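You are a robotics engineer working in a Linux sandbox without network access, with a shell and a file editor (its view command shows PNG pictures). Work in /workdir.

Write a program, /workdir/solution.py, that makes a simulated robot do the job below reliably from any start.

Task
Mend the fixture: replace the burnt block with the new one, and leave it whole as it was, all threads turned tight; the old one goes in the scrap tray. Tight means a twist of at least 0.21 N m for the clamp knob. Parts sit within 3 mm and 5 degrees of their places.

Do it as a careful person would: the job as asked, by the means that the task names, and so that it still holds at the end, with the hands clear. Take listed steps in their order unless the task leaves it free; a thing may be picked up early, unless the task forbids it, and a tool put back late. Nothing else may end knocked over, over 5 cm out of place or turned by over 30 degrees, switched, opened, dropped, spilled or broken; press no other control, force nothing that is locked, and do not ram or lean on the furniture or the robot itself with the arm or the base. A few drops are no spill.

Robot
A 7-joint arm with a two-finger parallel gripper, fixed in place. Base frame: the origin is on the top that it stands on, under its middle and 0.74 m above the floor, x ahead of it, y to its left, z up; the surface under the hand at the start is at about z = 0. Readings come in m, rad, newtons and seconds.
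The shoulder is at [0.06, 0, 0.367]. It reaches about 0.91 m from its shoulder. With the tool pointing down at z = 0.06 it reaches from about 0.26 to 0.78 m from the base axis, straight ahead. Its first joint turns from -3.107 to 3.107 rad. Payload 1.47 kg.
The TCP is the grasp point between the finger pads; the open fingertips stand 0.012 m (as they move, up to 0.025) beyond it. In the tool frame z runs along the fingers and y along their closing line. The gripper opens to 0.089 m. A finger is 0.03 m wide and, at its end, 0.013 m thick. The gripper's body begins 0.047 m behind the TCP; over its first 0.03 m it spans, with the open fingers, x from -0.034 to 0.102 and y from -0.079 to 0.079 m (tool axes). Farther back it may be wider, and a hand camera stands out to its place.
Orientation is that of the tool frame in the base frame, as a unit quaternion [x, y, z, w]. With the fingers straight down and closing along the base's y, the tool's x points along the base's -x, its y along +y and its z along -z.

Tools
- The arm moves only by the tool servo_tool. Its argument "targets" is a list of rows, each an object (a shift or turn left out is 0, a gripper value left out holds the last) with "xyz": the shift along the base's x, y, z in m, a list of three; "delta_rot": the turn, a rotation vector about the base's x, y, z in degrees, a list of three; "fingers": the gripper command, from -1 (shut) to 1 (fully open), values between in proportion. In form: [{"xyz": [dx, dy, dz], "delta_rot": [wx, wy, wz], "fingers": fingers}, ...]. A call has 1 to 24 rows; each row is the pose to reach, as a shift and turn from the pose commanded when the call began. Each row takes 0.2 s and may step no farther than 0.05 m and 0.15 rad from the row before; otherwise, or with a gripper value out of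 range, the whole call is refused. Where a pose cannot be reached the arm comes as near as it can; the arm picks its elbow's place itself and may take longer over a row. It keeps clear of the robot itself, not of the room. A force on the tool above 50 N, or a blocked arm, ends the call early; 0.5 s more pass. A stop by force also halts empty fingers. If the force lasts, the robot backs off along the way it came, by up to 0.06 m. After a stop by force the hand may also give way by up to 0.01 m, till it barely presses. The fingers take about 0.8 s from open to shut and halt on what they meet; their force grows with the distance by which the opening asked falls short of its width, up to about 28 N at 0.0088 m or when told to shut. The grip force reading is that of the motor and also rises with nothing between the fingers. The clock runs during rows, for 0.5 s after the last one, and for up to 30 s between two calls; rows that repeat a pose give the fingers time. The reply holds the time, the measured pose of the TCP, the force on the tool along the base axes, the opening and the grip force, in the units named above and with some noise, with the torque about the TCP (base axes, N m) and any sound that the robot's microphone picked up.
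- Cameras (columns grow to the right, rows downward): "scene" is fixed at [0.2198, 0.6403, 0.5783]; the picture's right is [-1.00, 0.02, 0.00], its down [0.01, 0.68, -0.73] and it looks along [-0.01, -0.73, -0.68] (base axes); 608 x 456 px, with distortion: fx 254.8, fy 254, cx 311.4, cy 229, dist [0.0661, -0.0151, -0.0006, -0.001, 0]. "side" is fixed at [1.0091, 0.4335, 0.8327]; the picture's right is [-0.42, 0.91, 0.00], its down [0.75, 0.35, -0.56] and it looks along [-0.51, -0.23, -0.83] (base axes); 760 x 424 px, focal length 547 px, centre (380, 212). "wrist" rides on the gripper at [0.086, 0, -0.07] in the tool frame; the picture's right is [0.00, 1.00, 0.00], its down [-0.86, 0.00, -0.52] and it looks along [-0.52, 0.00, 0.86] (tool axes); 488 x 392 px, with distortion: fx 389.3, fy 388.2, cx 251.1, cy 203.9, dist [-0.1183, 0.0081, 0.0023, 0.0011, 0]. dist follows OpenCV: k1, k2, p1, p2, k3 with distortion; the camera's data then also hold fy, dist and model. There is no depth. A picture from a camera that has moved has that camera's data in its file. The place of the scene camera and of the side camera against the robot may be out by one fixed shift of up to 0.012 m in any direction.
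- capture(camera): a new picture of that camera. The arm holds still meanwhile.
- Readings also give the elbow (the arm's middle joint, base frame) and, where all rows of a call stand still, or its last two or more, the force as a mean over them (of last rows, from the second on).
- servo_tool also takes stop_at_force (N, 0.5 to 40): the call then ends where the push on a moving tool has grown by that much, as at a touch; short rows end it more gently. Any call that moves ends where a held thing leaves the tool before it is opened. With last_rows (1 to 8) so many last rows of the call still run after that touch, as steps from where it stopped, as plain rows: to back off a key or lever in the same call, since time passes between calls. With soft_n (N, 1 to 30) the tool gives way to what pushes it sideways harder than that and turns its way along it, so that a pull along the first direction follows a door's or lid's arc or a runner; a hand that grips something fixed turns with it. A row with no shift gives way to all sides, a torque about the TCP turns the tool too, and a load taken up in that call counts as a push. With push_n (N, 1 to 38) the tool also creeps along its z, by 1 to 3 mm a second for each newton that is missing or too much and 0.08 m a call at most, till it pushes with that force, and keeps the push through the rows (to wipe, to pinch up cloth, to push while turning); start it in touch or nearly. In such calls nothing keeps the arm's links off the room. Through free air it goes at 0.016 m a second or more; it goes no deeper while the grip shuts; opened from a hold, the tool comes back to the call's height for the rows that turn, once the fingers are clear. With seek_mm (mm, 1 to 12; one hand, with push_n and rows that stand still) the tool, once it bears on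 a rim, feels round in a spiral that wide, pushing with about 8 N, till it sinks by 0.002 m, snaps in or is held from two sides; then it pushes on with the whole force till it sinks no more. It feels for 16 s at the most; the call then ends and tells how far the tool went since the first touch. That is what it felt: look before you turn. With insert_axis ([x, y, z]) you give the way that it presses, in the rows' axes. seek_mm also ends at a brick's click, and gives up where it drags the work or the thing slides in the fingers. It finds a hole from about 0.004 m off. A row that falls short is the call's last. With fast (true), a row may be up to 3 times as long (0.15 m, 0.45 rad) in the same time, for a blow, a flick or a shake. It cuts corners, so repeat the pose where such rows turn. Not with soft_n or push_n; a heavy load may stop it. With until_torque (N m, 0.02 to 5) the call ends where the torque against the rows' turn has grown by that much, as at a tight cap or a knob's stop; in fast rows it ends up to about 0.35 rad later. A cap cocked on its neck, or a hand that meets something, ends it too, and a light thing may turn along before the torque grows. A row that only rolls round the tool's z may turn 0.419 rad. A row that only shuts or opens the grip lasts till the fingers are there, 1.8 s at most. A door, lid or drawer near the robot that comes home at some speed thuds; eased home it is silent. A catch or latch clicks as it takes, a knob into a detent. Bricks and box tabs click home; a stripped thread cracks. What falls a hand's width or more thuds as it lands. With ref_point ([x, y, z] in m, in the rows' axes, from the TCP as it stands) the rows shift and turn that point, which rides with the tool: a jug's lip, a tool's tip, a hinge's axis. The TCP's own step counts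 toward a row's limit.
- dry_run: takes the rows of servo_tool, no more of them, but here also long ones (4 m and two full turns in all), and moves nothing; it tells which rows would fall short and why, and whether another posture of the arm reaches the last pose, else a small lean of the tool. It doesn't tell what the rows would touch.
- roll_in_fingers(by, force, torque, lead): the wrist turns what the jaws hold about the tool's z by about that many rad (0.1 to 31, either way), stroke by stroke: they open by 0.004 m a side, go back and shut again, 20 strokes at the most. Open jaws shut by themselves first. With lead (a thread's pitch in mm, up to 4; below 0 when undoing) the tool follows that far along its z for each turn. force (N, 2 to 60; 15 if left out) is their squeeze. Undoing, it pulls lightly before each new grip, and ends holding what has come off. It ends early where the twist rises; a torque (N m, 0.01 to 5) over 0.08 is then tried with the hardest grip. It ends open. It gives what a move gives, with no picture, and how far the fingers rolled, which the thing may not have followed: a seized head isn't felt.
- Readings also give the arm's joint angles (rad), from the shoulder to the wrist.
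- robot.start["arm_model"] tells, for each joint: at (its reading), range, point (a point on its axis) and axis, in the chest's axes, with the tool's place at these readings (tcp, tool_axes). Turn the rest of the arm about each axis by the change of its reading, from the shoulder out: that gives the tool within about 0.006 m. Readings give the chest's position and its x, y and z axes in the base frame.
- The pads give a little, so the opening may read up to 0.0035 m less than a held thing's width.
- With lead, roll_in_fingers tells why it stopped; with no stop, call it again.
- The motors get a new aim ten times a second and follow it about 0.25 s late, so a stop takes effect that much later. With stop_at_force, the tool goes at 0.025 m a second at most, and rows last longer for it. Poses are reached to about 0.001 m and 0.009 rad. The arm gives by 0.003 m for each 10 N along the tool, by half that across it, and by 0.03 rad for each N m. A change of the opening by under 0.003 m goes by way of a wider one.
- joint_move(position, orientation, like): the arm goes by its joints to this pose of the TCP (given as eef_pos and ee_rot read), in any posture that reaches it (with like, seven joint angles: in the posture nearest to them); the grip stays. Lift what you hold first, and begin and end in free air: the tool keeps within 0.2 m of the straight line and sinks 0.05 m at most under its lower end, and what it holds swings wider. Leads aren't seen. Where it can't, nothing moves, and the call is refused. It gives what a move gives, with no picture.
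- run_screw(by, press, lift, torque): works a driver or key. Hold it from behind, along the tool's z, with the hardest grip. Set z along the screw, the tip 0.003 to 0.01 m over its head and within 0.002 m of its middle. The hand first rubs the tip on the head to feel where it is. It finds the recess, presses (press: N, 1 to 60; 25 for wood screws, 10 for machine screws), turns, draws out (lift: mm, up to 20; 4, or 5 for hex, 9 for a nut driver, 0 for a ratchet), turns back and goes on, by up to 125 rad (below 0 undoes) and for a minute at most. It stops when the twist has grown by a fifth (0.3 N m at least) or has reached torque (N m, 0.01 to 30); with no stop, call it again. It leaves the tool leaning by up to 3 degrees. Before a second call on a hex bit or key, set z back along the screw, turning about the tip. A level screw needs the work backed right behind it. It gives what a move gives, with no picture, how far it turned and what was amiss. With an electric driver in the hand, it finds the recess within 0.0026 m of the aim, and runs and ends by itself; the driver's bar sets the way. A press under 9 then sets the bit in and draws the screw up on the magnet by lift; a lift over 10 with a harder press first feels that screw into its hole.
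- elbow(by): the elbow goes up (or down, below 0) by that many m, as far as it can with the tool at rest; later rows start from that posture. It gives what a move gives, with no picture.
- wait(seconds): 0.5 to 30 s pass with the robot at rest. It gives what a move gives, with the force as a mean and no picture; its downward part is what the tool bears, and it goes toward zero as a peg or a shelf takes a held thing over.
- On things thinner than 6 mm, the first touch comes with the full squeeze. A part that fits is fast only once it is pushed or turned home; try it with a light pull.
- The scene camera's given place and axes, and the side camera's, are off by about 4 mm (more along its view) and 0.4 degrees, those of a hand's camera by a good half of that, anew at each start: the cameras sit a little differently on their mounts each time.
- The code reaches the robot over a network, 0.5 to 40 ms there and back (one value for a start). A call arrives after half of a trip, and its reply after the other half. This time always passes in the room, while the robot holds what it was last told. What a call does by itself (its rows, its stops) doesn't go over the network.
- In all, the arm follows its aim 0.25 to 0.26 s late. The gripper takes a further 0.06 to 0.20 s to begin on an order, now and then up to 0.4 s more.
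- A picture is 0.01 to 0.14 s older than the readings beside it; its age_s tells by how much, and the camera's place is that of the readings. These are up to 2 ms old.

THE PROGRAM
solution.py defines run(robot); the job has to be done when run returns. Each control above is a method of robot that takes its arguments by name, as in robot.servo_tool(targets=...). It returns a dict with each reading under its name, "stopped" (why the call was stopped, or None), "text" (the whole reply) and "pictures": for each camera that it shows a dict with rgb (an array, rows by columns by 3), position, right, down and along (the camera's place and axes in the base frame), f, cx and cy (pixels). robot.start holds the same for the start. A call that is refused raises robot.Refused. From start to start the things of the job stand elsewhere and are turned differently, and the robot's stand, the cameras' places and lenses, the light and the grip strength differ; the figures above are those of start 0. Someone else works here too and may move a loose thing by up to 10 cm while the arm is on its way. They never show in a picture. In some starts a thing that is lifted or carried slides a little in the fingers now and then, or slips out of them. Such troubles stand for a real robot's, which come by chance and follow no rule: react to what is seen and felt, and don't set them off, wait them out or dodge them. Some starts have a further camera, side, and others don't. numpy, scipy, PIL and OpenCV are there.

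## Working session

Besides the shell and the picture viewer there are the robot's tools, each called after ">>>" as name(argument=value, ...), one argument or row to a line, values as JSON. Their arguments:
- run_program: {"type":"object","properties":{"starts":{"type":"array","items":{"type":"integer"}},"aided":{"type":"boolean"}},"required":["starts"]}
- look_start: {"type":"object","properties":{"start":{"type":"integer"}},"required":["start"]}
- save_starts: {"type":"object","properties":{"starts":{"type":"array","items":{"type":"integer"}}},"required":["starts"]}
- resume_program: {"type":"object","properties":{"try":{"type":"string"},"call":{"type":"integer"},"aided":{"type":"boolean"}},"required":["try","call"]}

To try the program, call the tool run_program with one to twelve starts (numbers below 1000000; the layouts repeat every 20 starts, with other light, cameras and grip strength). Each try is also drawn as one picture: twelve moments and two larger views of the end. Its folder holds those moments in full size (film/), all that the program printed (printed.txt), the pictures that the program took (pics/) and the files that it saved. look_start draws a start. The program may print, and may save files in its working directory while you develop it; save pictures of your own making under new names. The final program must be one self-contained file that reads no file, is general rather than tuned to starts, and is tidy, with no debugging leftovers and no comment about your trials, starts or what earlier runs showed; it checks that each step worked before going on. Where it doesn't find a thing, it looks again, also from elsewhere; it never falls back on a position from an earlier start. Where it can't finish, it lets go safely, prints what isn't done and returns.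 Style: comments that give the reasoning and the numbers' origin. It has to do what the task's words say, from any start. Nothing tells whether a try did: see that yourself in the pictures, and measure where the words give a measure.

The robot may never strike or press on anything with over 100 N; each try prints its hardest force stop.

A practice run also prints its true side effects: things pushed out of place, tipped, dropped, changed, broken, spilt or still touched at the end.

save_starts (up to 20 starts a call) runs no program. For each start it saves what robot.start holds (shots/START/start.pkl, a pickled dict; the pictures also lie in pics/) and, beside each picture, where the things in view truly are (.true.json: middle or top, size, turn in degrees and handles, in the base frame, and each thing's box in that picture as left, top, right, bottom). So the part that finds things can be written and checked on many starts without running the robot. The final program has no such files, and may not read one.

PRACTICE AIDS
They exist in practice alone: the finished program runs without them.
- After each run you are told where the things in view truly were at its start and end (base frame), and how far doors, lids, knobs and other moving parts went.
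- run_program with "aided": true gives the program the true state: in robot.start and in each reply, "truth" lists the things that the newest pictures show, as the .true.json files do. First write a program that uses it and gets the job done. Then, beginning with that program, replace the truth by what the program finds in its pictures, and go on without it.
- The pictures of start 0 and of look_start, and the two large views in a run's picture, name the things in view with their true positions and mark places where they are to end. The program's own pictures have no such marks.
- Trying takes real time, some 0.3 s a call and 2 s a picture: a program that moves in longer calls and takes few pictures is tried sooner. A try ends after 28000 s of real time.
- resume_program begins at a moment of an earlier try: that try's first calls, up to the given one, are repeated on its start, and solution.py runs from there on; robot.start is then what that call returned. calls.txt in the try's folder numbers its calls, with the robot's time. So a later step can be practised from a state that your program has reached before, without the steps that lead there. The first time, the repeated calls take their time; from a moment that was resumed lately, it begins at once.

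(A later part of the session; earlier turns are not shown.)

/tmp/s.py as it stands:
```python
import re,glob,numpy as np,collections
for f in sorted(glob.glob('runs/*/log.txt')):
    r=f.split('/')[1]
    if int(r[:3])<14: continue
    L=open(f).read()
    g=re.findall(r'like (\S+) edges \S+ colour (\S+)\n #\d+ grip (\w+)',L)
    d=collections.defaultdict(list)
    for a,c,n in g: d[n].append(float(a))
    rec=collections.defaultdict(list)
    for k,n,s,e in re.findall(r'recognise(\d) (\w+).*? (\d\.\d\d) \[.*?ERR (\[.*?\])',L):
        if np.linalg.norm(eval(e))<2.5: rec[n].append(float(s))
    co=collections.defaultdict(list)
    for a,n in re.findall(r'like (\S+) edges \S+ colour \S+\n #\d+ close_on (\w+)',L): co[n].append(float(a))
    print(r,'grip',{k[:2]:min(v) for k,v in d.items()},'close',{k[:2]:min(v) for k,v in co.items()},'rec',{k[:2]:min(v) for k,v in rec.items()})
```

```bash
cd /workdir/runs; grep "guide plate" 028_start102/log.txt | cut -c1-200; grep -m1 survey 028_start102/log.txt; echo; awk '/scrap the burnt block/{f=1} /fit the new block/{f=0} f' 028_start107/log.txt | grep "close_on\|grip \|let_go\|trying\|like\|recognise\|stopped" | cut -c1-220; cd ..; python3 /tmp/s.py | tr -d "'" | grep "^02[678]"
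```

```text
 #67 recognise1 guide plate 0.99 [520.6, 250.3, 30.0] yaw 0.2 tilt 0.0 ERR [0.6, 0.3, -0.0] dyaw 0.2 truetilt 0
 #70 close_on guide plate [520.2, 250.4, 30.0] yaw 0.3 tilt 0.0 ERR [0.2, 0.4, -0.0] dyaw 0.3 truetilt 0 lean [-0. -0.  0.] twist -2.65 w 0.054
 #76 grip guide plate True [ 0.7  0.5 24.6] pitch 0.5 ERR [0.7, 0.5, -0.2] dyaw 0.3 truetilt 0
 #78 let_go guide plate [315.5, 144.7, -0.0] yaw -89.7 tilt 0.3
 #82 recognise1 guide plate 1.00 [315.3, 144.4, 0.0] yaw -89.6 tilt 0.0 ERR [0.3, 0.4, 0.0] dyaw 0.4 truetilt 0
 #150 recognise1 guide plate 1.00 [315.3, 144.5, -0.0] yaw -89.6 tilt 0.0 ERR [0.3, 0.5, -0.0] dyaw 0.4 truetilt 0
 #154 close_on guide plate [315.0, 145.0, -0.1] yaw -89.6 tilt 0.0 ERR [0.0, 1.0, -0.1] dyaw 0.4 truetilt 0 lean [-0.  0.  0.] twist -1.06 w 0.054
 #164 grip guide plate True [-0.5  0.5 24.6] pitch -0.0 ERR [0.6, -0.3, 0.2] dyaw 0.5 truetilt 0
 #168 let_go guide plate [520.8, 250.2, 29.4] yaw -180.0 tilt 0.4
 #172 recognise1 guide plate 1.00 [520.5, 251.2, 30.0] yaw -179.9 tilt 0.0 ERR [0.5, 0.2, -0.0] dyaw 0.1 truetilt 0
 survey: frame [520.4, 250.5, 0.0] yaw 0.3 tilt 0.0  ERR [0.4, 0.5, 0.0] dyaw 0.3 truetilt 0 corr [-1.1 -2.4  0.4] [-0.35  0.16 -0.08] 

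      like 0.90 edges 0.90 colour 0.96
 #110 recognise1 new block 0.90 [199.9, -700.3, -0.0] yaw 27.2 tilt 0.0 ERR [-0.1, -0.3, -0.0] dyaw 0.2 truetilt 0
      like 0.96 edges 0.96 colour 0.94
 #113 close_on new block [199.9, -700.5, -0.0] yaw 27.2 tilt 0.0 ERR [-0.1, -0.5, -0.0] dyaw 0.2 truetilt 0 lean [ 2. -8.  0.] twist -0.28 w 0.044
      like 0.78 edges 0.78 colour 0.97
 #125 grip new block True [-2.6  0.1 28.2] pitch 36.3 ERR [1.7, -2.5, -0.3] dyaw -0.2 truetilt 1
   #127 t=362.1 servo_tool {'stop_at_force': 4} [0.1133, -0.5934, 0.0313] j7 -0.82 force: [0.5, 0.0, 1.4] | wrist_torque: [0.0, -0.03, 0.02] | width: 0.0441 | grasp_force: 27.9 | stopped in row 5: the force on the tool c
something lies where the new block was to go; trying again
      like 0.76 edges 0.76 colour 0.93
 #131 grip new block True [-3.5  0.5 32.5] pitch 9.4 ERR [-0.2, 0.6, -3.2] dyaw 0.0 truetilt 28
   #133 t=383.5 servo_tool {'stop_at_force': 4} [0.0907, -0.605, 0.0301] j7 1.41 force: [0.2, 1.4, 1.6] | wrist_torque: [-0.01, -0.02, -0.05] | width: 0.0441 | grasp_force: 27.1 | stopped in row 3: the force on the tool 
 #133 let_go new block [88.7, -605.6, -2.6] yaw -63.2 tilt 0.4
      like 0.93 edges 0.93 colour 0.93
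 #137 recognise1 new block 0.93 [87.4, -606.3, -0.0] yaw -63.3 tilt 0.0 ERR [0.4, -0.3, -0.0] dyaw -0.3 truetilt 0
      like 0.96 edges 0.96 colour 0.93
 #141 close_on new block [87.2, -606.4, 0.0] yaw -63.4 tilt 0.0 ERR [0.2, -0.4, 0.0] dyaw -0.4 truetilt 0 lean [ 0. -0.  0.] twist -0.42 w 0.030
      like 0.70 edges 0.70 colour 0.94
 #147 grip new block True [-1.1 -0.2 32.8] pitch 0.8 ERR [0.1, 0.1, -1.0] dyaw -0.2 truetilt 0
   #156 t=414.1 servo_tool {'stop_at_force': 5} [0.2496, -0.4688, 0.0504] j7 0.55 force: [0.8, 0.3, -0.8] | wrist_torque: [0.01, -0.05, 0.05] | width: 0.0301 | grasp_force: 27.6 | stopped in row 2: the force on the tool 
 #156 let_go new block [249.8, -468.1, 17.5] yaw -90.2 tilt 0.1
      like 1.00 edges 1.00 colour 0.98
 #161 recognise1 new block 1.00 [249.0, -468.0, 16.0] yaw -90.5 tilt 0.0 ERR [-1.0, -0.0, 0.0] dyaw -0.5 truetilt 0
026_start61 grip {kn: 1.0, gu: 0.56, bu: 0.81, ne: 0.78} close {gu: 0.73, bu: 0.99, ne: 0.99, kn: 1.0} rec {kn: 0.97, gu: 0.68, bu: 1.0, sc: 1.0, ne: 0.99, so: 1.0}
026_start62 grip {kn: 0.99, gu: 0.93, bu: 0.8, ne: 0.65} close {gu: 0.84, bu: 0.92, ne: 0.74} rec {kn: 0.94, gu: 0.75, bu: 0.78, sc: 0.84, ne: 0.86, so: 1.0}
026_start63 grip {kn: 1.0, gu: 0.49, bu: 0.81, ne: 0.85} close {gu: 0.67, bu: 1.0, ne: 1.0, kn: 0.97} rec {kn: 0.91, gu: 0.67, bu: 0.94, sc: 0.85, ne: 0.86, so: 1.0}
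026_start64 grip {kn: 0.94, gu: 0.61, bu: 0.33, ne: 0.8} close {gu: 0.66, bu: 0.97, ne: 0.99, kn: 1.0} rec {kn: 0.97, gu: 0.61, bu: 0.97, sc: 0.88, ne: 0.94, so: 1.0}
027_start62 grip {kn: 0.98, gu: 0.88, bu: 0.74, ne: 0.61} close {gu: 0.82, bu: 0.92, ne: 0.82, kn: 1.0} rec {kn: 0.96, gu: 0.95, bu: 0.88, sc: 0.84, ne: 0.93, so: 1.0}
027_start65 grip {kn: 0.97, gu: 0.85, bu: 0.64, ne: 0.69} close {gu: 0.99, bu: 0.92, ne: 1.0, kn: 1.0} rec {kn: 0.98, gu: 0.98, bu: 0.9, sc: 0.83, ne: 0.96, so: 1.0}
027_start66 grip {kn: 0.97, gu: 0.79, bu: 0.48, ne: 0.64} close {gu: 0.94, bu: 0.88, ne: 0.78, kn: 0.99} rec {kn: 0.98, gu: 0.97, bu: 0.89, sc: 0.99, ne: 0.78, so: 1.0}
028_start100 grip {kn: 0.99, gu: 0.8, bu: 0.73, ne: 0.71} close {gu: 0.94, bu: 0.93, ne: 0.92, kn: 1.0} rec {kn: 0.95, gu: 0.92, bu: 0.94, sc: 0.98, ne: 0.85, so: 1.0}
028_start101 grip {kn: 1.0, gu: 0.83, bu: 0.81, ne: 0.86} close {gu: 0.95, bu: 0.92, ne: 0.95, kn: 1.0} rec {kn: 0.98, gu: 0.99, bu: 0.91, sc: 0.86, ne: 1.0, so: 1.0}
028_start102 grip {kn: 0.98, gu: 0.85, bu: 0.79, ne: 0.77} close {gu: 0.92, bu: 0.96, ne: 1.0, kn: 1.0} rec {kn: 0.98, gu: 0.99, bu: 0.86, sc: 0.81, ne: 0.88, so: 1.0}
028_start104 grip {kn: 0.96, gu: 0.82, bu: 0.81, ne: 0.81} close {gu: 0.8, bu: 1.0, ne: 0.82, kn: 1.0} rec {kn: 0.98, gu: 0.93, bu: 0.88, sc: 0.91, ne: 0.98, so: 1.0}
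028_start105 grip {kn: 0.99, gu: 0.83, bu: 0.48, ne: 0.71} close {gu: 0.98, bu: 0.95, ne: 0.9, kn: 0.99} rec {kn: 0.96, gu: 0.92, bu: 0.78, sc: 0.87, ne: 0.95, so: 0.95}
028_start106 grip {kn: 1.0, gu: 0.86, bu: 0.81, ne: 0.63} close {gu: 0.96, bu: 1.0, ne: 0.88, kn: 0.99} rec {kn: 0.98, gu: 0.95, bu: 0.87, sc: 0.85, ne: 0.83, so: 1.0}
028_start107 grip {kn: 0.99, gu: 0.82, bu: 0.74, ne: 0.7} close {gu: 0.98, bu: 0.94, ne: 0.96, kn: 1.0} rec {kn: 0.94, gu: 0.96, bu: 0.88, sc: 0.96, ne: 0.9, so: 1.0}
028_start108 grip {kn: 0.96, gu: 0.84, bu: 0.79, ne: 0.9} close {gu: 0.91, bu: 0.9, ne: 1.0, kn: 1.0} rec {kn: 0.91, gu: 0.9, bu: 0.77, sc: 0.85, ne: 1.0, so: 1.0}
028_start109 grip {kn: 1.0, gu: 0.85, bu: 0.73, ne: 0.81} close {gu: 0.86, bu: 0.84, ne: 0.93, kn: 1.0} rec {kn: 0.98, gu: 0.92, bu: 0.77, sc: 0.85, ne: 0.91, so: 1.0}
028_start110 grip {kn: 0.99, gu: 0.89, bu: 0.81, ne: 0.77} close {gu: 0.96, bu: 1.0, ne: 0.98, kn: 1.0} rec {kn: 0.93, gu: 0.99, bu: 0.78, sc: 0.98, ne: 0.88, so: 1.0}
028_start111 grip {kn: 0.96, gu: 0.89, bu: 0.99, ne: 0.66} close {gu: 0.96, bu: 0.95, ne: 1.0, kn: 0.99} rec {kn: 0.88, gu: 0.92, bu: 0.94, sc: 0.75, ne: 0.81, so: 1.0}
028_start112 grip {kn: 1.0, gu: 0.88, bu: 0.76, ne: 0.83} close {gu: 0.99, bu: 1.0, ne: 0.91, kn: 1.0} rec {kn: 0.92, gu: 0.99, bu: 0.77, sc: 0.81, ne: 0.99, so: 1.0}
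```

```bash
cd /workdir; cat dev/mk.sh; cat dev/ed.py; wc -l dev/*.py | tail -20; cat dev/p1_vision.py
```

```text
cd /workdir/dev
cat p1_vision.py p2_robot.py p3_job.py > prog.py
if [ "$1" = final ]; then cp prog.py ../solution.py; else cat prog.py tail.py | sed "s/^_INJECT = 0.0/_INJECT = ${1:-0.0}/; s/^_TEST = None/_TEST = '${2:-}'/" > ../solution.py; fi
python3 -c "import ast;ast.parse(open('/workdir/solution.py').read())"; wc -l ../solution.py
def sub(f,old,new):
    s=open(f).read(); assert s.count(old)==1,(f,s.count(old),old[:60]); open(f,'w').write(s.replace(old,new))
def cut(f,a,b,new):
    s=open(f).read(); assert s.count(a)==1,(f,s.count(a),a); i=s.index(a); j=s.index(b,i+1) if b else len(s); open(f,'w').write(s[:i]+new+s[j:])
P1,P2,P3='p1_vision.py','p2_robot.py','p3_job.py'
   438 dev/p3_job.py
  1647 dev/prog.py
    13 dev/st.py
    15 dev/t1.py
    13 dev/t10.py
    24 dev/t11.py
    28 dev/t12.py
    22 dev/t2.py
    15 dev/t3.py
     9 dev/t4.py
    19 dev/t5.py
    12 dev/t6.py
     4 dev/t7.py
    20 dev/t8.py
    18 dev/t9.py
   120 dev/tail.py
    45 dev/tl.py
    18 dev/v.py
     7 dev/vm.py
  3892 total
"""Mend the test fixture: swap its burnt block for the new one.

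The order is the leaflet's, first backwards and then forwards: knob off, guide
plate off, burnt block into the scrap tray, new block in, plate on, knob tight.

Things are found by colour, then measured by fitting their edges to pictures of
the hand camera, which is first calibrated on the bolted-down fixture. Whatever
is loose is looked at again just before it is gripped, measured again in the
fingers before it is fitted, and checked after it is let go.

Units are metres and radians. A pose is a 4 x 4 matrix; a thing's own frame
lies in the middle of its foot, with x along its length and z up.
"""
import contextlib
import itertools

import cv2
import numpy as np
from numpy.linalg import inv, norm
from scipy.spatial import ConvexHull, cKDTree
from scipy.spatial.transform import Rotation

MM = 1e-3
DEG = np.pi / 180
UP = np.array([0.0, 0.0, 1.0])


# ---------------------------------------------------------------- poses

def pose(xyz=(0, 0, 0), turn=(0, 0, 0)):
    """The pose of a shift and a rotation vector."""
    T = np.eye(4)
    T[:3, :3] = cv2.Rodrigues(np.array(turn, float))[0]
    T[:3, 3] = xyz
    return T


def level(x, y, yaw, z=0.0):
    return pose((x, y, z), (0, 0, yaw))


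def pointing_down(xyz, yaw):
    """A tool pose with the fingers down; the camera looks along the heading yaw."""
    return pose(xyz, (0, 0, yaw)) @ pose(turn=(0, np.pi, 0))


def apply(T, points):
    return np.asarray(points) @ T[:3, :3].T + T[:3, 3]


def raised(T, by):
    return pose((0, 0, by)) @ T


def nudged(T, step, about=(0, 0, 0)):
    """T shifted and turned along the base axes, about a point of its own frame."""
    centre = apply(T, about)
    return pose(centre + step[:3], step[3:6]) @ pose(-centre) @ T


def turn_between(A, B):
    return Rotation.from_matrix(B[:3, :3] @ A[:3, :3].T).as_rotvec()


def heading(T):
    return np.arctan2(T[1, 0], T[0, 0])


def tilt(T):
    return np.arccos(np.clip(T[2, 2], -1, 1))


def wrapped(angle, period=2 * np.pi):
    return (angle + period / 2) % period - period / 2


def unit(v):
    return v / np.maximum(norm(v, axis=-1, keepdims=True), 1e-12)


def grid(*axes):
    return np.array(list(itertools.product(*axes)), float)


# ---------------------------------------------------------------- shapes

class Solid:
    """A convex body, given by its corners in millimetres."""

    def __init__(self, corners):
        self.corners = np.array(corners, float) * MM
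        self.planes = np.unique(ConvexHull(self.corners).equations.round(7), axis=0)

    def distance(self, points):
        """A lower bound on the distance of points from it; negative inside."""
        return (points @ self.planes[:, :3].T + self.planes[:, 3]).max(-1)

    def blocks(self, points, eye, behind=False):
        """Which points it hides from the eye (with behind: or is the backdrop of)."""
        height = points @ self.planes[:, :3].T + self.planes[:, 3] + 0.1 * MM
        rate = unit(eye - points) @ self.planes[:, :3].T
        rate[np.abs(rate) < 1e-9] = 1e-9
        cut = -height / rate
        enter = np.where(rate < 0, cut, -np.inf).max(1)
        leave = np.where(rate > 0, cut, np.inf).min(1)
        return leave > (enter if behind else np.maximum(enter, 0))


def box(length, width, z0, z1, x=0, y=0):
    return Solid(grid((x - length / 2, x + length / 2), (y - width / 2, y + width / 2), (z0, z1)))


def circle(diameter, z, sides=24):
    angle = np.arange(sides) * 2 * np.pi / sides
    return np.c_[diameter / 2 * np.cos(angle), diameter / 2 * np.sin(angle), np.full(sides, z)]


def turned(*rings):
    """A body of revolution from (diameter, height) pairs."""
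    return Solid(np.vstack([circle(d, z) for d, z in rings]))


def rectangle(length, width, z, x=0):
    return np.array([(x + i * length / 2, j * width / 2, z) for i, j in ((-1, -1), (1, -1), (1, 1), (-1, 1))])


def along_loop(corners, spacing):
    """Evenly spaced points on a closed polygon, and its direction at each."""
    sides = np.roll(corners, -1, 0) - corners
    ends = np.cumsum(norm(sides, axis=1))
    at = np.arange(spacing / 2, ends[-1], spacing)
    k = np.searchsorted(ends, at)
    way = unit(sides)[k]
    return corners[k] + sides[k] - way * (ends[k] - at)[:, None], way


class Shape:
    """A thing as convex solids, plus the creases (closed loops, mm) that show on it.

    colours: for each solid, the colours that it may show; the first of all is the thing's own.
    handle: the box (mm) that the pads may bear on. tips: the fingertips' height (mm) over
    its foot in the proper grip. rests: the turns (degrees) in which it can come to lie.
    floors: the heights (mm) at which it is expected to. tint: weights of red, green and blue
    that set it off from all round it. walls: its true build, if it is hollow. marks: patches
    (mm) on its top that look alike, and tell the top from the underside.
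    """

    def __init__(self, colours, solids, creases=(), is_round=False, handle=None, tips=0, rests=(), floors=(0,),
                 tint=None, walls=None, marks=()):
        self.colours, self.solids, self.is_round = [names.split() for names in colours], solids, is_round
        self.tint, self.walls, self.marks = tint, walls or solids, np.array(marks) * MM
        self.upended = pose((0, 0, solids[0].corners[:, 2].max()), (np.pi, 0, 0))   # leaves its body in place
        self.creases = [np.array(loop) * MM for loop in creases]
        self.corners = np.vstack([s.corners for s in solids])
        self.middle = (self.corners.min(0) + self.corners.max(0)) / 2
        self.size = np.ptp(self.corners, axis=0)
        self.tips, self.floors = tips * MM, floors
        self.rests = [np.eye(4)] + [pose(turn=np.array(turn) * DEG) for turn in rests]
        # Corners alone would let the stud pass through the middle of the long plate.
        spread = grid(np.linspace(-1, 1, 15), (-1, 0, 1), (0,)) * np.ptp(solids[0].corners, axis=0) / 2
        self.points = self.corners if is_round else np.vstack([self.corners, spread])
        if handle:
            self.handle = grid(*np.linspace(handle.corners.min(0), handle.corners.max(0), 5).T)

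    def lowest(self, T):
        return apply(T, self.corners)[:, 2].min()

    def off_floor(self, T):
        """How far it is over the nearest of its floors."""
        return min(self.lowest(T) - np.array(self.floors) * MM, key=abs)

    def resting(self, T, xy):
        """The pose T, shifted so that it lies on the bench with its middle at xy."""
        return pose((*(xy - apply(T, self.middle)[:2]), -self.lowest(T))) @ T

    def edges(self, view, T):
        """Points of the edges that the view should show, the edges' directions, and which are on the outline."""
        to_camera = inv(view.pose) @ T
        eye = inv(to_camera)[:3, 3]
        spacing = 3 * norm(eye - self.middle) / view.focal[0]       # about every third pixel
        points, ways = [], []
        for solid in self.solids:
            q = apply(to_camera, solid.corners)
            rim = cv2.convexHull((q[:, :2] / np.maximum(q[:, 2:], 1e-3)).astype('f'), returnPoints=False)
            p, w = along_loop(solid.corners[rim.ravel()], spacing)
            keep = np.ones(len(p), bool)
            for other in self.solids:
                if other is not solid:      # a part's outline hardly shows against the part itself
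                    keep &= ~other.blocks(p, eye, behind=bool(self.colours))
            points.append(p[keep])
            ways.append(w[keep])
        outline = cKDTree(view.pixels(apply(T, np.vstack(points))))
        for loop in self.creases:
            p, w = along_loop(loop, spacing)
            keep = outline.query(view.pixels(apply(T, p)))[0] > 4   # closer edges blur into one
            for solid in self.solids:
                if solid.distance(loop).max() > -0.5 * MM:          # a recess is not hidden by its host
                    keep &= ~solid.blocks(p, eye)
            points.append(p[keep])
            ways.append(w[keep])
        points, ways = np.vstack(points), np.vstack(ways)
        keep = view.shows(apply(T, points))
        return points[keep], ways[keep], (np.arange(len(points)) < outline.n)[keep]


# The parts' sizes (mm) were measured in pictures of the hand camera.
POCKET_X = 52           # both pockets, from the stud
POCKET_FLOOR = 16       # the top of the base
RIM_TOP = 21
PLATE_SEAT = 30         # the plate lies on the blocks' shoulders and the stud's collar
KNOB_SEAT = 42
STUD_TOP = 54
THREAD_START = 49.5     # height of the knob's foot when it rests on the first turn
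PITCH = 1.25            # an M8 stud
BRIDGE = 56             # between the plate's two recesses, which are 34 mm wide and 5 mm deep
TRAY_FLOOR = 4

BASE = box(188, 88, 0, POCKET_FLOOR)
STUD = turned((8, 0), (8, STUD_TOP))
FRAME = [BASE, STUD, turned((16, 0), (16, PLATE_SEAT))] + [box(54, 40, 0, RIM_TOP, x) for x in (-POCKET_X, POCKET_X)]
PATCH = grid(*[np.linspace(-1, 1, 9)] * 2, (0,))
PINS = [centre + 1.8 * PATCH for centre in grid(np.linspace(-12.5, 12.5, 6), (-6, 6), (20.3,))]
# On a block the fingertips must stay above its pocket's rim, 5 mm over its foot.
BLOCK_BUILD = dict(
    solids=[box(44, 30, 0, 14), Solid(np.vstack([rectangle(32, 20, 14), rectangle(32, 20, 18.5), rectangle(29, 17, 20)]))],
    creases=[rectangle(44, 30, z) for z in (0, 14)] + [rectangle(14, 30, x, 7)[:, ::-1] for x in (-22, 22)],
    handle=box(44, 30, 0, 14), tips=6.8, rests=[(90, 0, 0), (0, 90, 0), (180, 0, 0)], tint=(0.4, 0.8, -1.2), marks=PINS)
BLOCK = Shape(['orange', 'orange'], floors=(0, POCKET_FLOOR), **BLOCK_BUILD)
BURNT = Shape(['orange black', 'black'], floors=(0, TRAY_FLOOR, POCKET_FLOOR), **BLOCK_BUILD)
RECESS_SIDES = [((x, 18, 12) + 4 * PATCH) * (1, side, 1) for x in (-66, -52, -38, 38, 52, 66) for side in (-1, 1)]
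PLATE = Shape(['white'], [box(174, 54, 0, 12)],
              [loop for z in (0, 12) for loop in (rectangle(174, 54, z), circle(9.8, z))]
              + [rectangle(33, 21, z, x) for x in (-POCKET_X, POCKET_X) for z in (0, 7)],
              handle=box(30, 54, 0, 12), tips=2, rests=[(0, 90, 0)], floors=(0, PLATE_SEAT), marks=RECESS_SIDES)
KNOB = Shape(['black', 'black'], [turned((20, 0), (20, 17)), turned((32, 17), (32, 27.4), (18, 29.4), (2, 30))],
             is_round=True, handle=box(10, 10, 15, 28), tips=10, rests=[(90, 0, 0), (70, 0, 0), (180, 0, 0)])
TRAY = Shape(['red white orange black'],
             [Solid([corner for z in (0, 27.5) for size in ((128.5, 99), (119, 108.5)) for corner in rectangle(*size, z)])],
             tint=(1, -1, 0), walls=[box(130, 110, 0, TRAY_FLOOR)] + [box(5, 110, 0, 28, x=x) for x in (-62.5, 62.5)]
             + [box(130, 5, 0, 28, y=y) for y in (-52.5, 52.5)])
TRAY_FACE = grid(np.linspace(-58, 58, 9), np.linspace(-48, 48, 9), (TRAY_FLOOR,)) * MM
FIXTURE = Shape([], [BASE, box(174, 54, PLATE_SEAT, KNOB_SEAT)],
                [rectangle(174, 54, KNOB_SEAT)]
                + [rectangle(33, 21, PLATE_SEAT + 7, x) for x in (-POCKET_X, POCKET_X)])
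# The leaflet is a board that leans back by 30 degrees over its foot; its front faces -y.
LEAFLET = Shape([], [Solid([(x, y, z) for x in (-210, 210) for y, z in ((-97, 0), (-93, 0), (54, 265), (58, 263))]),
                     box(420, 193, 0, 3)])


def fingertip(opening):
    """How far the fingertips stand beyond the TCP (felt on the bench at six openings)."""
    return np.interp(opening, np.array([0, 18, 31, 53, 71, 89]) * MM,
                     np.array([24.3, 25.2, 24.9, 22.9, 18.6, 12.4]) * MM)


def finger_solids(opening):
    """Each finger's pad, with the 1.5 mm next to it that lie in its shadow, and its wider links (tool frame)."""
    tip, half = fingertip(opening) / MM, opening / 2 / MM
    return [solid for side in (-1, 1) for solid in (
        box(32, 15.5, tip - 60, tip, y=side * (half + 6.25)),
        box(36, 30, tip - 65, tip - 28, y=side * (half + 19)))]


# ---------------------------------------------------------------- pictures

def camera_pose(picture):
    T = np.eye(4)
    T[:3, :3] = Rotation.from_matrix(np.array([picture[k] for k in ('right', 'down', 'along')]).T).as_matrix()
    T[:3, 3] = picture['position']
    return T


def colour_masks(rgb):
    """Sort the pixels by colour, with the green bench mat as white balance and grey card."""
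    smooth = cv2.GaussianBlur(rgb.astype('f'), (0, 0), 1.0) + 4
    ratios = np.log(smooth[..., 1:2] / smooth[..., ::2])            # log G/R and log G/B
    greenish = (ratios.mean(2) > 0.05) & (ratios[..., 0] > 0.03) & (np.abs(ratios[..., 1] - 0.07) < 0.13)
    mat_ratios, mat_light = np.array([0.14, 0.07]), 140.0           # the mat in neutral light
    if greenish.mean() > 0.02:
        mat_ratios = np.median(ratios[greenish], axis=0)
        mat_light = np.median(smooth[..., 1][greenish])
    a, b = np.moveaxis(ratios - mat_ratios, 2, 0)                   # the mat is at 0, grey at (-0.13, -0.07)
    light = smooth.max(2) / mat_light
    mat = (a + b > -0.9 * mat_ratios.mean()) & (a > -0.09) & (np.abs(b) < 0.12) & (light > 0.3)
    blue = (b < -0.17) & (a > 0.02) & (light > 0.3)
    red, green, blue_part = np.exp(-a - 0.14), 1.0, np.exp(-b - 0.07)
    hue = (red - green) / np.maximum(red - blue_part, 1e-3)         # yellow 0.1, orange 0.45, red 1
    vivid = red - np.minimum(blue_part, green) > 0.25 * red
    grey = ~mat & ~blue & ~vivid
    relief = np.abs(light - cv2.blur(light, (9, 9)))
    return {'mat': mat, 'white': grey & (light > 0.72), 'black': grey & (light <= 0.72),
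            'orange': vivid & (hue > 0.27) & (hue < 0.72),
            'red': vivid & (hue > 0.8) & (red > 1.3),
            'print': ~mat & (cv2.dilate(relief, np.ones((15, 15), np.uint8)) > 0.15)}


class View:
    """A picture with its camera. For the hand camera also the tool's pose and the fingers."""

    def __init__(self, picture, mount=None, correction=None, opening=0.0):
        self.rgb = np.asarray(picture['rgb'])[..., :3]
< truncated lines 332-385 >
... (self.width - 1, self.height - 1)), -1, 0)
        seen = self.inside(uv, 1) & self.open[v, u]
        return seen, seen & self.masks[colour][v, u]

    def share(self, colour, points):
        """Of the points in view, the share that has that colour."""
        seen, has = self.sample(colour, points)
        return has.sum() / max(seen.sum(), 1)

    def silhouette(self, solids, T, grow=0):
        canvas = np.zeros((self.height, self.width), np.uint8)
        to_camera = inv(self.pose) @ T
        for solid in solids:
            uv = self.lens_pixels(apply(to_camera, solid.corners))
            cv2.fillConvexPoly(canvas, cv2.convexHull((uv * 8).astype(np.int32)), 1, shift=3)
        if grow:
            canvas = cv2.dilate(canvas, np.ones((2 * grow + 1,) * 2, np.uint8))
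        return canvas.view(bool)

    def find_edges(self, uv, normal, reach, tint, outline):
        """The offset (px) and strength of the best colour step within reach, across each edge point.
        With a tint only that counts, and on an outline it must fall outward."""
        steps = np.arange(-reach - 1.5, reach + 1.51, 0.5)
        image, profile = self.rgb.astype('f'), 0
        for aside in (-1.5, 0, 1.5):            # averaged along the edge against the grain
            at = (uv + aside * normal[:, ::-1] * (1, -1))[:, None] + steps[:, None] * normal[:, None]
            profile = profile + cv2.remap(image, at.astype('f'), None, cv2.INTER_CUBIC,
                                          borderMode=cv2.BORDER_REPLICATE) / 3
        fall = profile[:, :-2] - profile[:, 2:]
        slope = norm(fall, axis=2)
        if tint:
            slope[outline] = np.maximum(fall[outline] @ tint, 0)
        before, here, after, steps = slope[:, :-2], slope[:, 1:-1], slope[:, 2:], steps[2:-2]
        peaks = here * ((here > before) & (here >= after))
        best = np.arange(len(uv)), (peaks * np.exp(-0.5 * (steps / reach) ** 2)).argmax(1)
        vertex = 0.25 * (before - after) / np.minimum(before - 2 * here + after, -1e-6)
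        return steps[best[1]] + np.clip(vertex[best], -0.25, 0.25), peaks[best]


# ---------------------------------------------------------------- fitting

EDGE_CONTRAST = 4.5     # grey levels a pixel; the mat's own grain is about a third of this


def edge_matches(shape, view, T, reach):
    """Model edge points, the picture's edges next to them, their normals, and how many were sought."""
    points, ways, outline = shape.edges(view, T)
    if not len(points):
        return points, np.zeros((0, 2)), np.zeros((0, 2)), 0
    uv = view.pixels(apply(T, points))
    normal = unit(view.pixels(apply(T, points + 0.1 * MM * ways)) - uv)[:, ::-1] * (1, -1)
    offset, strength = view.find_edges(uv, normal, reach, shape.tint, outline)
    found = strength > EDGE_CONTRAST
    return points[found], (uv + offset[:, None] * normal)[found], normal[found], len(points)


def agreement(shape, views, T):
    """The share of the shape's edges that lie on an edge of the picture, in the worst view."""
    shares = []
    near = 1.2 if len(views) == 1 else 2.0      # px; views disagree by what the calibration leaves
    for view in views:
        points, uv, _, sought = edge_matches(shape, view, T, 3)
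        shares.append(np.sum(norm(view.pixels(apply(T, points)) - uv, axis=1) < near) / max(sought, 20))
    return min(shares)


def fit_edges(shape, views, model, spread, reaches=(7, 5, 3, 2, 2)):
    """Robust Gauss-Newton on edge distances. model(x) sets the cameras and returns the
    thing's pose; spread is how far each entry of x may be expected to stray from 0."""
    spread = np.array(spread, float)
    x = np.zeros(len(spread))

    def misses(x):
        T = model(x * spread)
        return np.concatenate([((view.pixels(apply(T, p)) - uv) * n).sum(1)
                               for view, (p, uv, n, _) in zip(views, matches)])

    for reach in reaches:
        T = model(x * spread)
        matches = [edge_matches(shape, view, T, reach) for view in views]
        if sum(len(m[0]) for m in matches) < 12:
            break
        miss = misses(x)
        slope = np.stack([(misses(x + 1e-3 * e) - miss) / 1e-3 for e in np.eye(len(x))], 1)
        step = np.zeros(len(x))
        for _ in range(6):
            # Neighbouring points err together, so each counts as good to 2 px only.
            weighted = slope.T / (1 + ((miss + slope @ step) / (0.3 * reach)) ** 2) / 2 ** 2
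            step = -np.linalg.solve(weighted @ slope + np.eye(len(x)), weighted @ miss + x)
        x = x + step
    return model(x * spread)


# How far a fit may shift (x, y, z) and turn (about x, y, z) a thing.
LYING_FLAT = (20 * MM, 20 * MM, 0.05 * MM, 0.03 * DEG, 0.03 * DEG, 20 * DEG)
LEVEL = (20 * MM, 20 * MM, 20 * MM, 0.03 * DEG, 0.03 * DEG, 20 * DEG)
ANY_WAY = (20 * MM,) * 3 + (20 * DEG,) * 3


def fit_pose(shape, views, T, spread, **options):
    return fit_edges(shape, views, lambda x: nudged(T, x, shape.middle), spread, **options)


def levelled(shape, T):
    """T, tipped by the least angle that makes one of its axes plumb."""
    axes = np.vstack([T[:3, :3].T, -T[:3, :3].T])
    up = axes[axes[:, 2].argmax()]
    return nudged(T, np.r_[0, 0, 0, unit(np.cross(up, UP)) * np.arccos(min(up[2], 1))], shape.middle)


def fit_at_rest(shape, views, T):
    """The plainest pose that explains the pictures: flat on a known floor, else level, else anyhow."""
    if shape is TRAY:
        return fit_pose(shape, views, T, LYING_FLAT, reaches=(12, 8, 5, 3, 2))
    free = fit_pose(shape, views, T, ANY_WAY)
    needed = agreement(shape, views, free) - 0.08 + 0.05 * min(shape.lowest(free) / MM, 0)     # nothing is under the bench
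    for start in (T, free):
        flat = fit_pose(shape, views, levelled(shape, start), LEVEL)
        trials = [flat]
        if abs(shape.off_floor(flat)) < 4 * MM:
            trials.insert(0, fit_pose(shape, views, raised(flat, -shape.off_floor(flat)), LYING_FLAT, reaches=(4, 3, 2)))
        for trial in trials:
            if agreement(shape, views, trial) >= needed:
                return trial
    return free


def wrong_face(shape, views, T):
    """Top and underside have the same outline; says whether the pictures show the other one than T has up.
    In the mean picture of the marks, less any even slope, a top spans 13 grey levels or more, an underside 1."""
    upright = T[2, 2] > 0
    if not shape.marks.size or abs(T[2, 2]) < 0.7 or (shape is BURNT and upright):
        return False
    spans = []
    for view in views:
        marks = [patch for patch in apply(T, shape.marks * (1, 1, upright)) if view.shows(patch[[0, -1]]).all()]
        if len(marks) >= 3:
            mean = cv2.remap(view.rgb.astype('f').mean(2), view.pixels(marks).astype('f'), None, cv2.INTER_LINEAR).mean(0)
            slope = PATCH + UP
            spans.append(np.ptp(mean - slope @ np.linalg.lstsq(slope, mean, rcond=None)[0]))
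    return bool(spans) and (max(spans) > 6) != upright


def colour_share(shape, view, T):
    """The share of the thing's pixels that have its colours, in its worst solid."""
    left = view.open
    eye = apply(inv(T), view.pose[:3, 3])
    distance = [abs(solid.corners[:, 2].mean() - eye[2]) for solid in shape.solids]     # they are stacked along z
    whole = np.count_nonzero(view.silhouette(shape.solids, T) & left)
    shares = []
    for k in np.argsort(distance):
        drawn = view.silhouette([shape.solids[k]], T) & left
        left = left & ~drawn
        if np.count_nonzero(drawn) > max(0.25 * whole, 30):
            shares.append(np.any([view.masks[colour][drawn] for colour in shape.colours[k]], axis=0).mean())
    return min(shares, default=0.0)


def likeness(shape, views, T):
    """0 to 1: how well both edges and colours bear out the pose."""
    return agreement(shape, views, T) * min(1.0, min(colour_share(shape, view, T) for view in views) / 0.6)


SURE, LIKELY, FAINT = 0.85, 0.55, 0.35      # likeness of a clean match, a usable one, and one worth a second look


def climb(score, T, steps, about):
    """Pattern search for the pose of highest score; steps are rows of shift and turn."""
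    best = score(T)
    for scale in (1, 0.5, 0.25):
        for _ in range(12):
            start = best
            for step, sign in itertools.product(steps, (scale, -scale)):
                trial = nudged(T, sign * step, about)
                value = score(trial)
                if value > best:
                    best, T = value, trial
            if best == start:
                break
    return best, T


def blobs(view, shape, ignore=False):
    """Patches of the shape's colour and about its size: (filled mask, its middle in space)."""
    mask = view.masks[shape.colours[0][0]] & view.open & ~np.asarray(ignore)
    mask = cv2.morphologyEx(mask.astype(np.uint8), cv2.MORPH_OPEN, np.ones((2, 2), np.uint8))
    # The scorch mark cuts the burnt block's orange into pieces, up to 25 mm apart.
    gap = int(np.clip(25 * MM * view.focal[0] / view.pose[2, 3], 3, 61)) if shape is BURNT else 3
    joined = cv2.morphologyEx(mask, cv2.MORPH_CLOSE, np.ones((gap | 1,) * 2, np.uint8))
    for contour in cv2.findContours(joined, cv2.RETR_EXTERNAL, cv2.CHAIN_APPROX_SIMPLE)[0]:
        hull = cv2.convexHull(contour)
        moments = cv2.moments(hull)
        if moments['m00'] < 20:
            continue
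        point = view.point_at(np.array([moments['m10'], moments['m01']]) / moments['m00'], shape.middle[2])
        if point is None or norm(point[:2]) > 1.0:      # well out of the arm's reach
            continue
        depth = apply(inv(view.pose), point)[2]
        if 0.25 < moments['m00'] * (depth / view.focal[0]) ** 2 / (shape.size[0] * shape.size[1]) < 4:
            yield cv2.fillConvexPoly(np.zeros_like(mask), hull, 1).view(bool), point


def fit_blob(shape, view, blob, point, rest=np.eye(4), any_height=False):
    """The pose, lying as in rest, whose silhouette best covers the blob; and their overlap (0 to 1)."""
    area = np.count_nonzero(blob & view.open)

    def overlap(T):
        drawn = view.silhouette(shape.solids, T) & view.open
        both = np.count_nonzero(drawn & blob)
        return both / max(np.count_nonzero(drawn) + area - both, 1)

    T = max((shape.resting(level(0, 0, yaw) @ rest, point[:2]) for yaw in np.arange(24) * 15 * DEG), key=overlap)
    stride = shape.size[0] / 15
    steps = [(stride, 0, 0, 0, 0, 0), (0, stride, 0, 0, 0, 0), (0, 0, 0, 0, 0, 8 * DEG)]
    if any_height:
        steps.append((*(10 * MM * unit(view.pose[:3, 3] - point)), 0, 0, 0))
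    return climb(overlap, T, np.array(steps), shape.middle)


def sightings(shape, views, ignore):
    """Rough poses of all that could be the shape lying on the bench, the likeliest first."""
    found = []
    ring = along_loop(rectangle(*(shape.size[:2] + 80 * MM), 0), 10 * MM)[0]
    for view in views:
        for blob, point in blobs(view, shape, ignore(view)):
            overlap, T = fit_blob(shape, view, blob, point)
            seen, mat = view.sample('mat', apply(T, ring))      # the leaflet's drawings have no mat round them
            if overlap > 0.4:
                found.append((overlap + mat.sum() / max(seen.sum(), 1) / 2 + seen.mean() / 4, T))
    return [T for _, T in sorted(found, key=lambda entry: -entry[0])]


# ---------------------------------------------------------------- the bench from above

BENCH_CORNER, BENCH_SIZE = np.array([-0.45, -0.95]), np.array([1.55, 1.9])    # the arm's reach, and a margin


def bench_cells(cell):
    return np.moveaxis(np.indices((BENCH_SIZE / cell).astype(int)), 0, -1) * cell + BENCH_CORNER


def bench_map(views, colour, z, cell):
    """For each cell of the bench, whether some view shows the colour at the height z there."""
    points = np.insert(bench_cells(cell), 2, z, axis=2)
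    return np.any([view.sample(colour, points)[1] for view in views], axis=0)


def bench_outline(views):
    """The mat's hull, as a tall solid: walls stand only beyond it."""
    cell = 10 * MM
    mat = cv2.erode(bench_map(views, 'mat', 0, cell).astype(np.uint8), np.ones((5, 5), np.uint8))     # drops specks
    points = np.vstack([bench_cells(cell)[mat > 0] / MM, circle(400, 0)[:, :2]])    # the robot stands on it, too
    return Solid(np.vstack([np.insert(points, 2, z, axis=1) for z in (-3000, 3000)]))


def match_pattern(views, pattern, cell, yaws, bias=lambda cells, yaw: 0):
    """The best score of a pattern of (colour, weight, points in mm), and the level pose that has it."""
    pad = int(np.ceil(max(norm(points[:, :2], axis=1).max() for *_, points in pattern) * MM / cell))
    layers = [(np.pad(bench_map(views, colour, z * MM, cell), pad) * np.float32(weight / len(points)),
               points[points[:, 2] == z] * MM)
              for colour, weight, points in pattern for z in np.unique(points[:, 2])]
    cells = bench_cells(cell)
    rows, columns = cells.shape[:2]
    best = -np.inf, None
    for yaw in yaws:
        total = np.zeros((rows, columns), 'f')
        for image, points in layers:
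            for i, j in (apply(level(0, 0, yaw), points)[:, :2] / cell).round().astype(int) + pad:
                total += image[i:i + rows, j:j + columns]
        total = cv2.blur(total, (3, 3)) + bias(cells, yaw)      # the blur picks the middle of a plateau
        if total.max() > best[0]:
            best = total.max(), level(*cells.reshape(-1, 2)[total.argmax()], yaw)
    return best


def find_fixture(view):
    """A white frame with a dark knob and two windows, as an island on the mat; the score is 1 at most."""
    frame = np.vstack([grid((-78, -62, -46, -30, 30, 46, 62, 78), (-21, 21), (KNOB_SEAT,)),
                       grid((-82, 82), (-10, 10), (KNOB_SEAT,))])
    dark = np.vstack([grid((-POCKET_X - 6, -POCKET_X + 6, POCKET_X - 6, POCKET_X + 6), (0,), (PLATE_SEAT + 6,)),
                      grid((-7, 7), (-7, 7), (68,))])
    island = grid(np.linspace(-85, 85, 7), (-36, 0, 36), (POCKET_FLOOR,))
    shore = along_loop(rectangle(260, 140, 0), 30)[0]
    pattern = [('white', 0.5, frame), ('white', -0.3, dark), ('mat', -0.7, island), ('red', -0.7, island),
               ('mat', 0.5, shore)]
    return match_pattern([view], pattern, 4 * MM, np.arange(0, 180, 5) * DEG)


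def find_leaflet(views, fixture):
    """The leaflet: printed paper, no mat within its outline, and mat all round its foot."""
    board = np.array([(x, -95 + 0.575 * z, z) for x, z in grid(np.linspace(-198, 198, 11), (12, 70, 130, 190, 250))])
    foot = grid(np.linspace(-198, 198, 11), (-85, 0, 85), (0,))
    pattern = [('mat', -2.0, np.vstack([board, foot])), ('mat', 1.0, along_loop(rectangle(446, 219, 0), 20)[0]),
               ('print', 0.6, board)]

    def facing_away(cells, yaw):        # it is there to be read at work
        return -0.3 * (unit(fixture[:2, 3] - cells) @ (np.sin(yaw), -np.cos(yaw)) < 0.2)

    return match_pattern(views, pattern, 8 * MM, np.arange(0, 360, 3) * DEG, facing_away)
```

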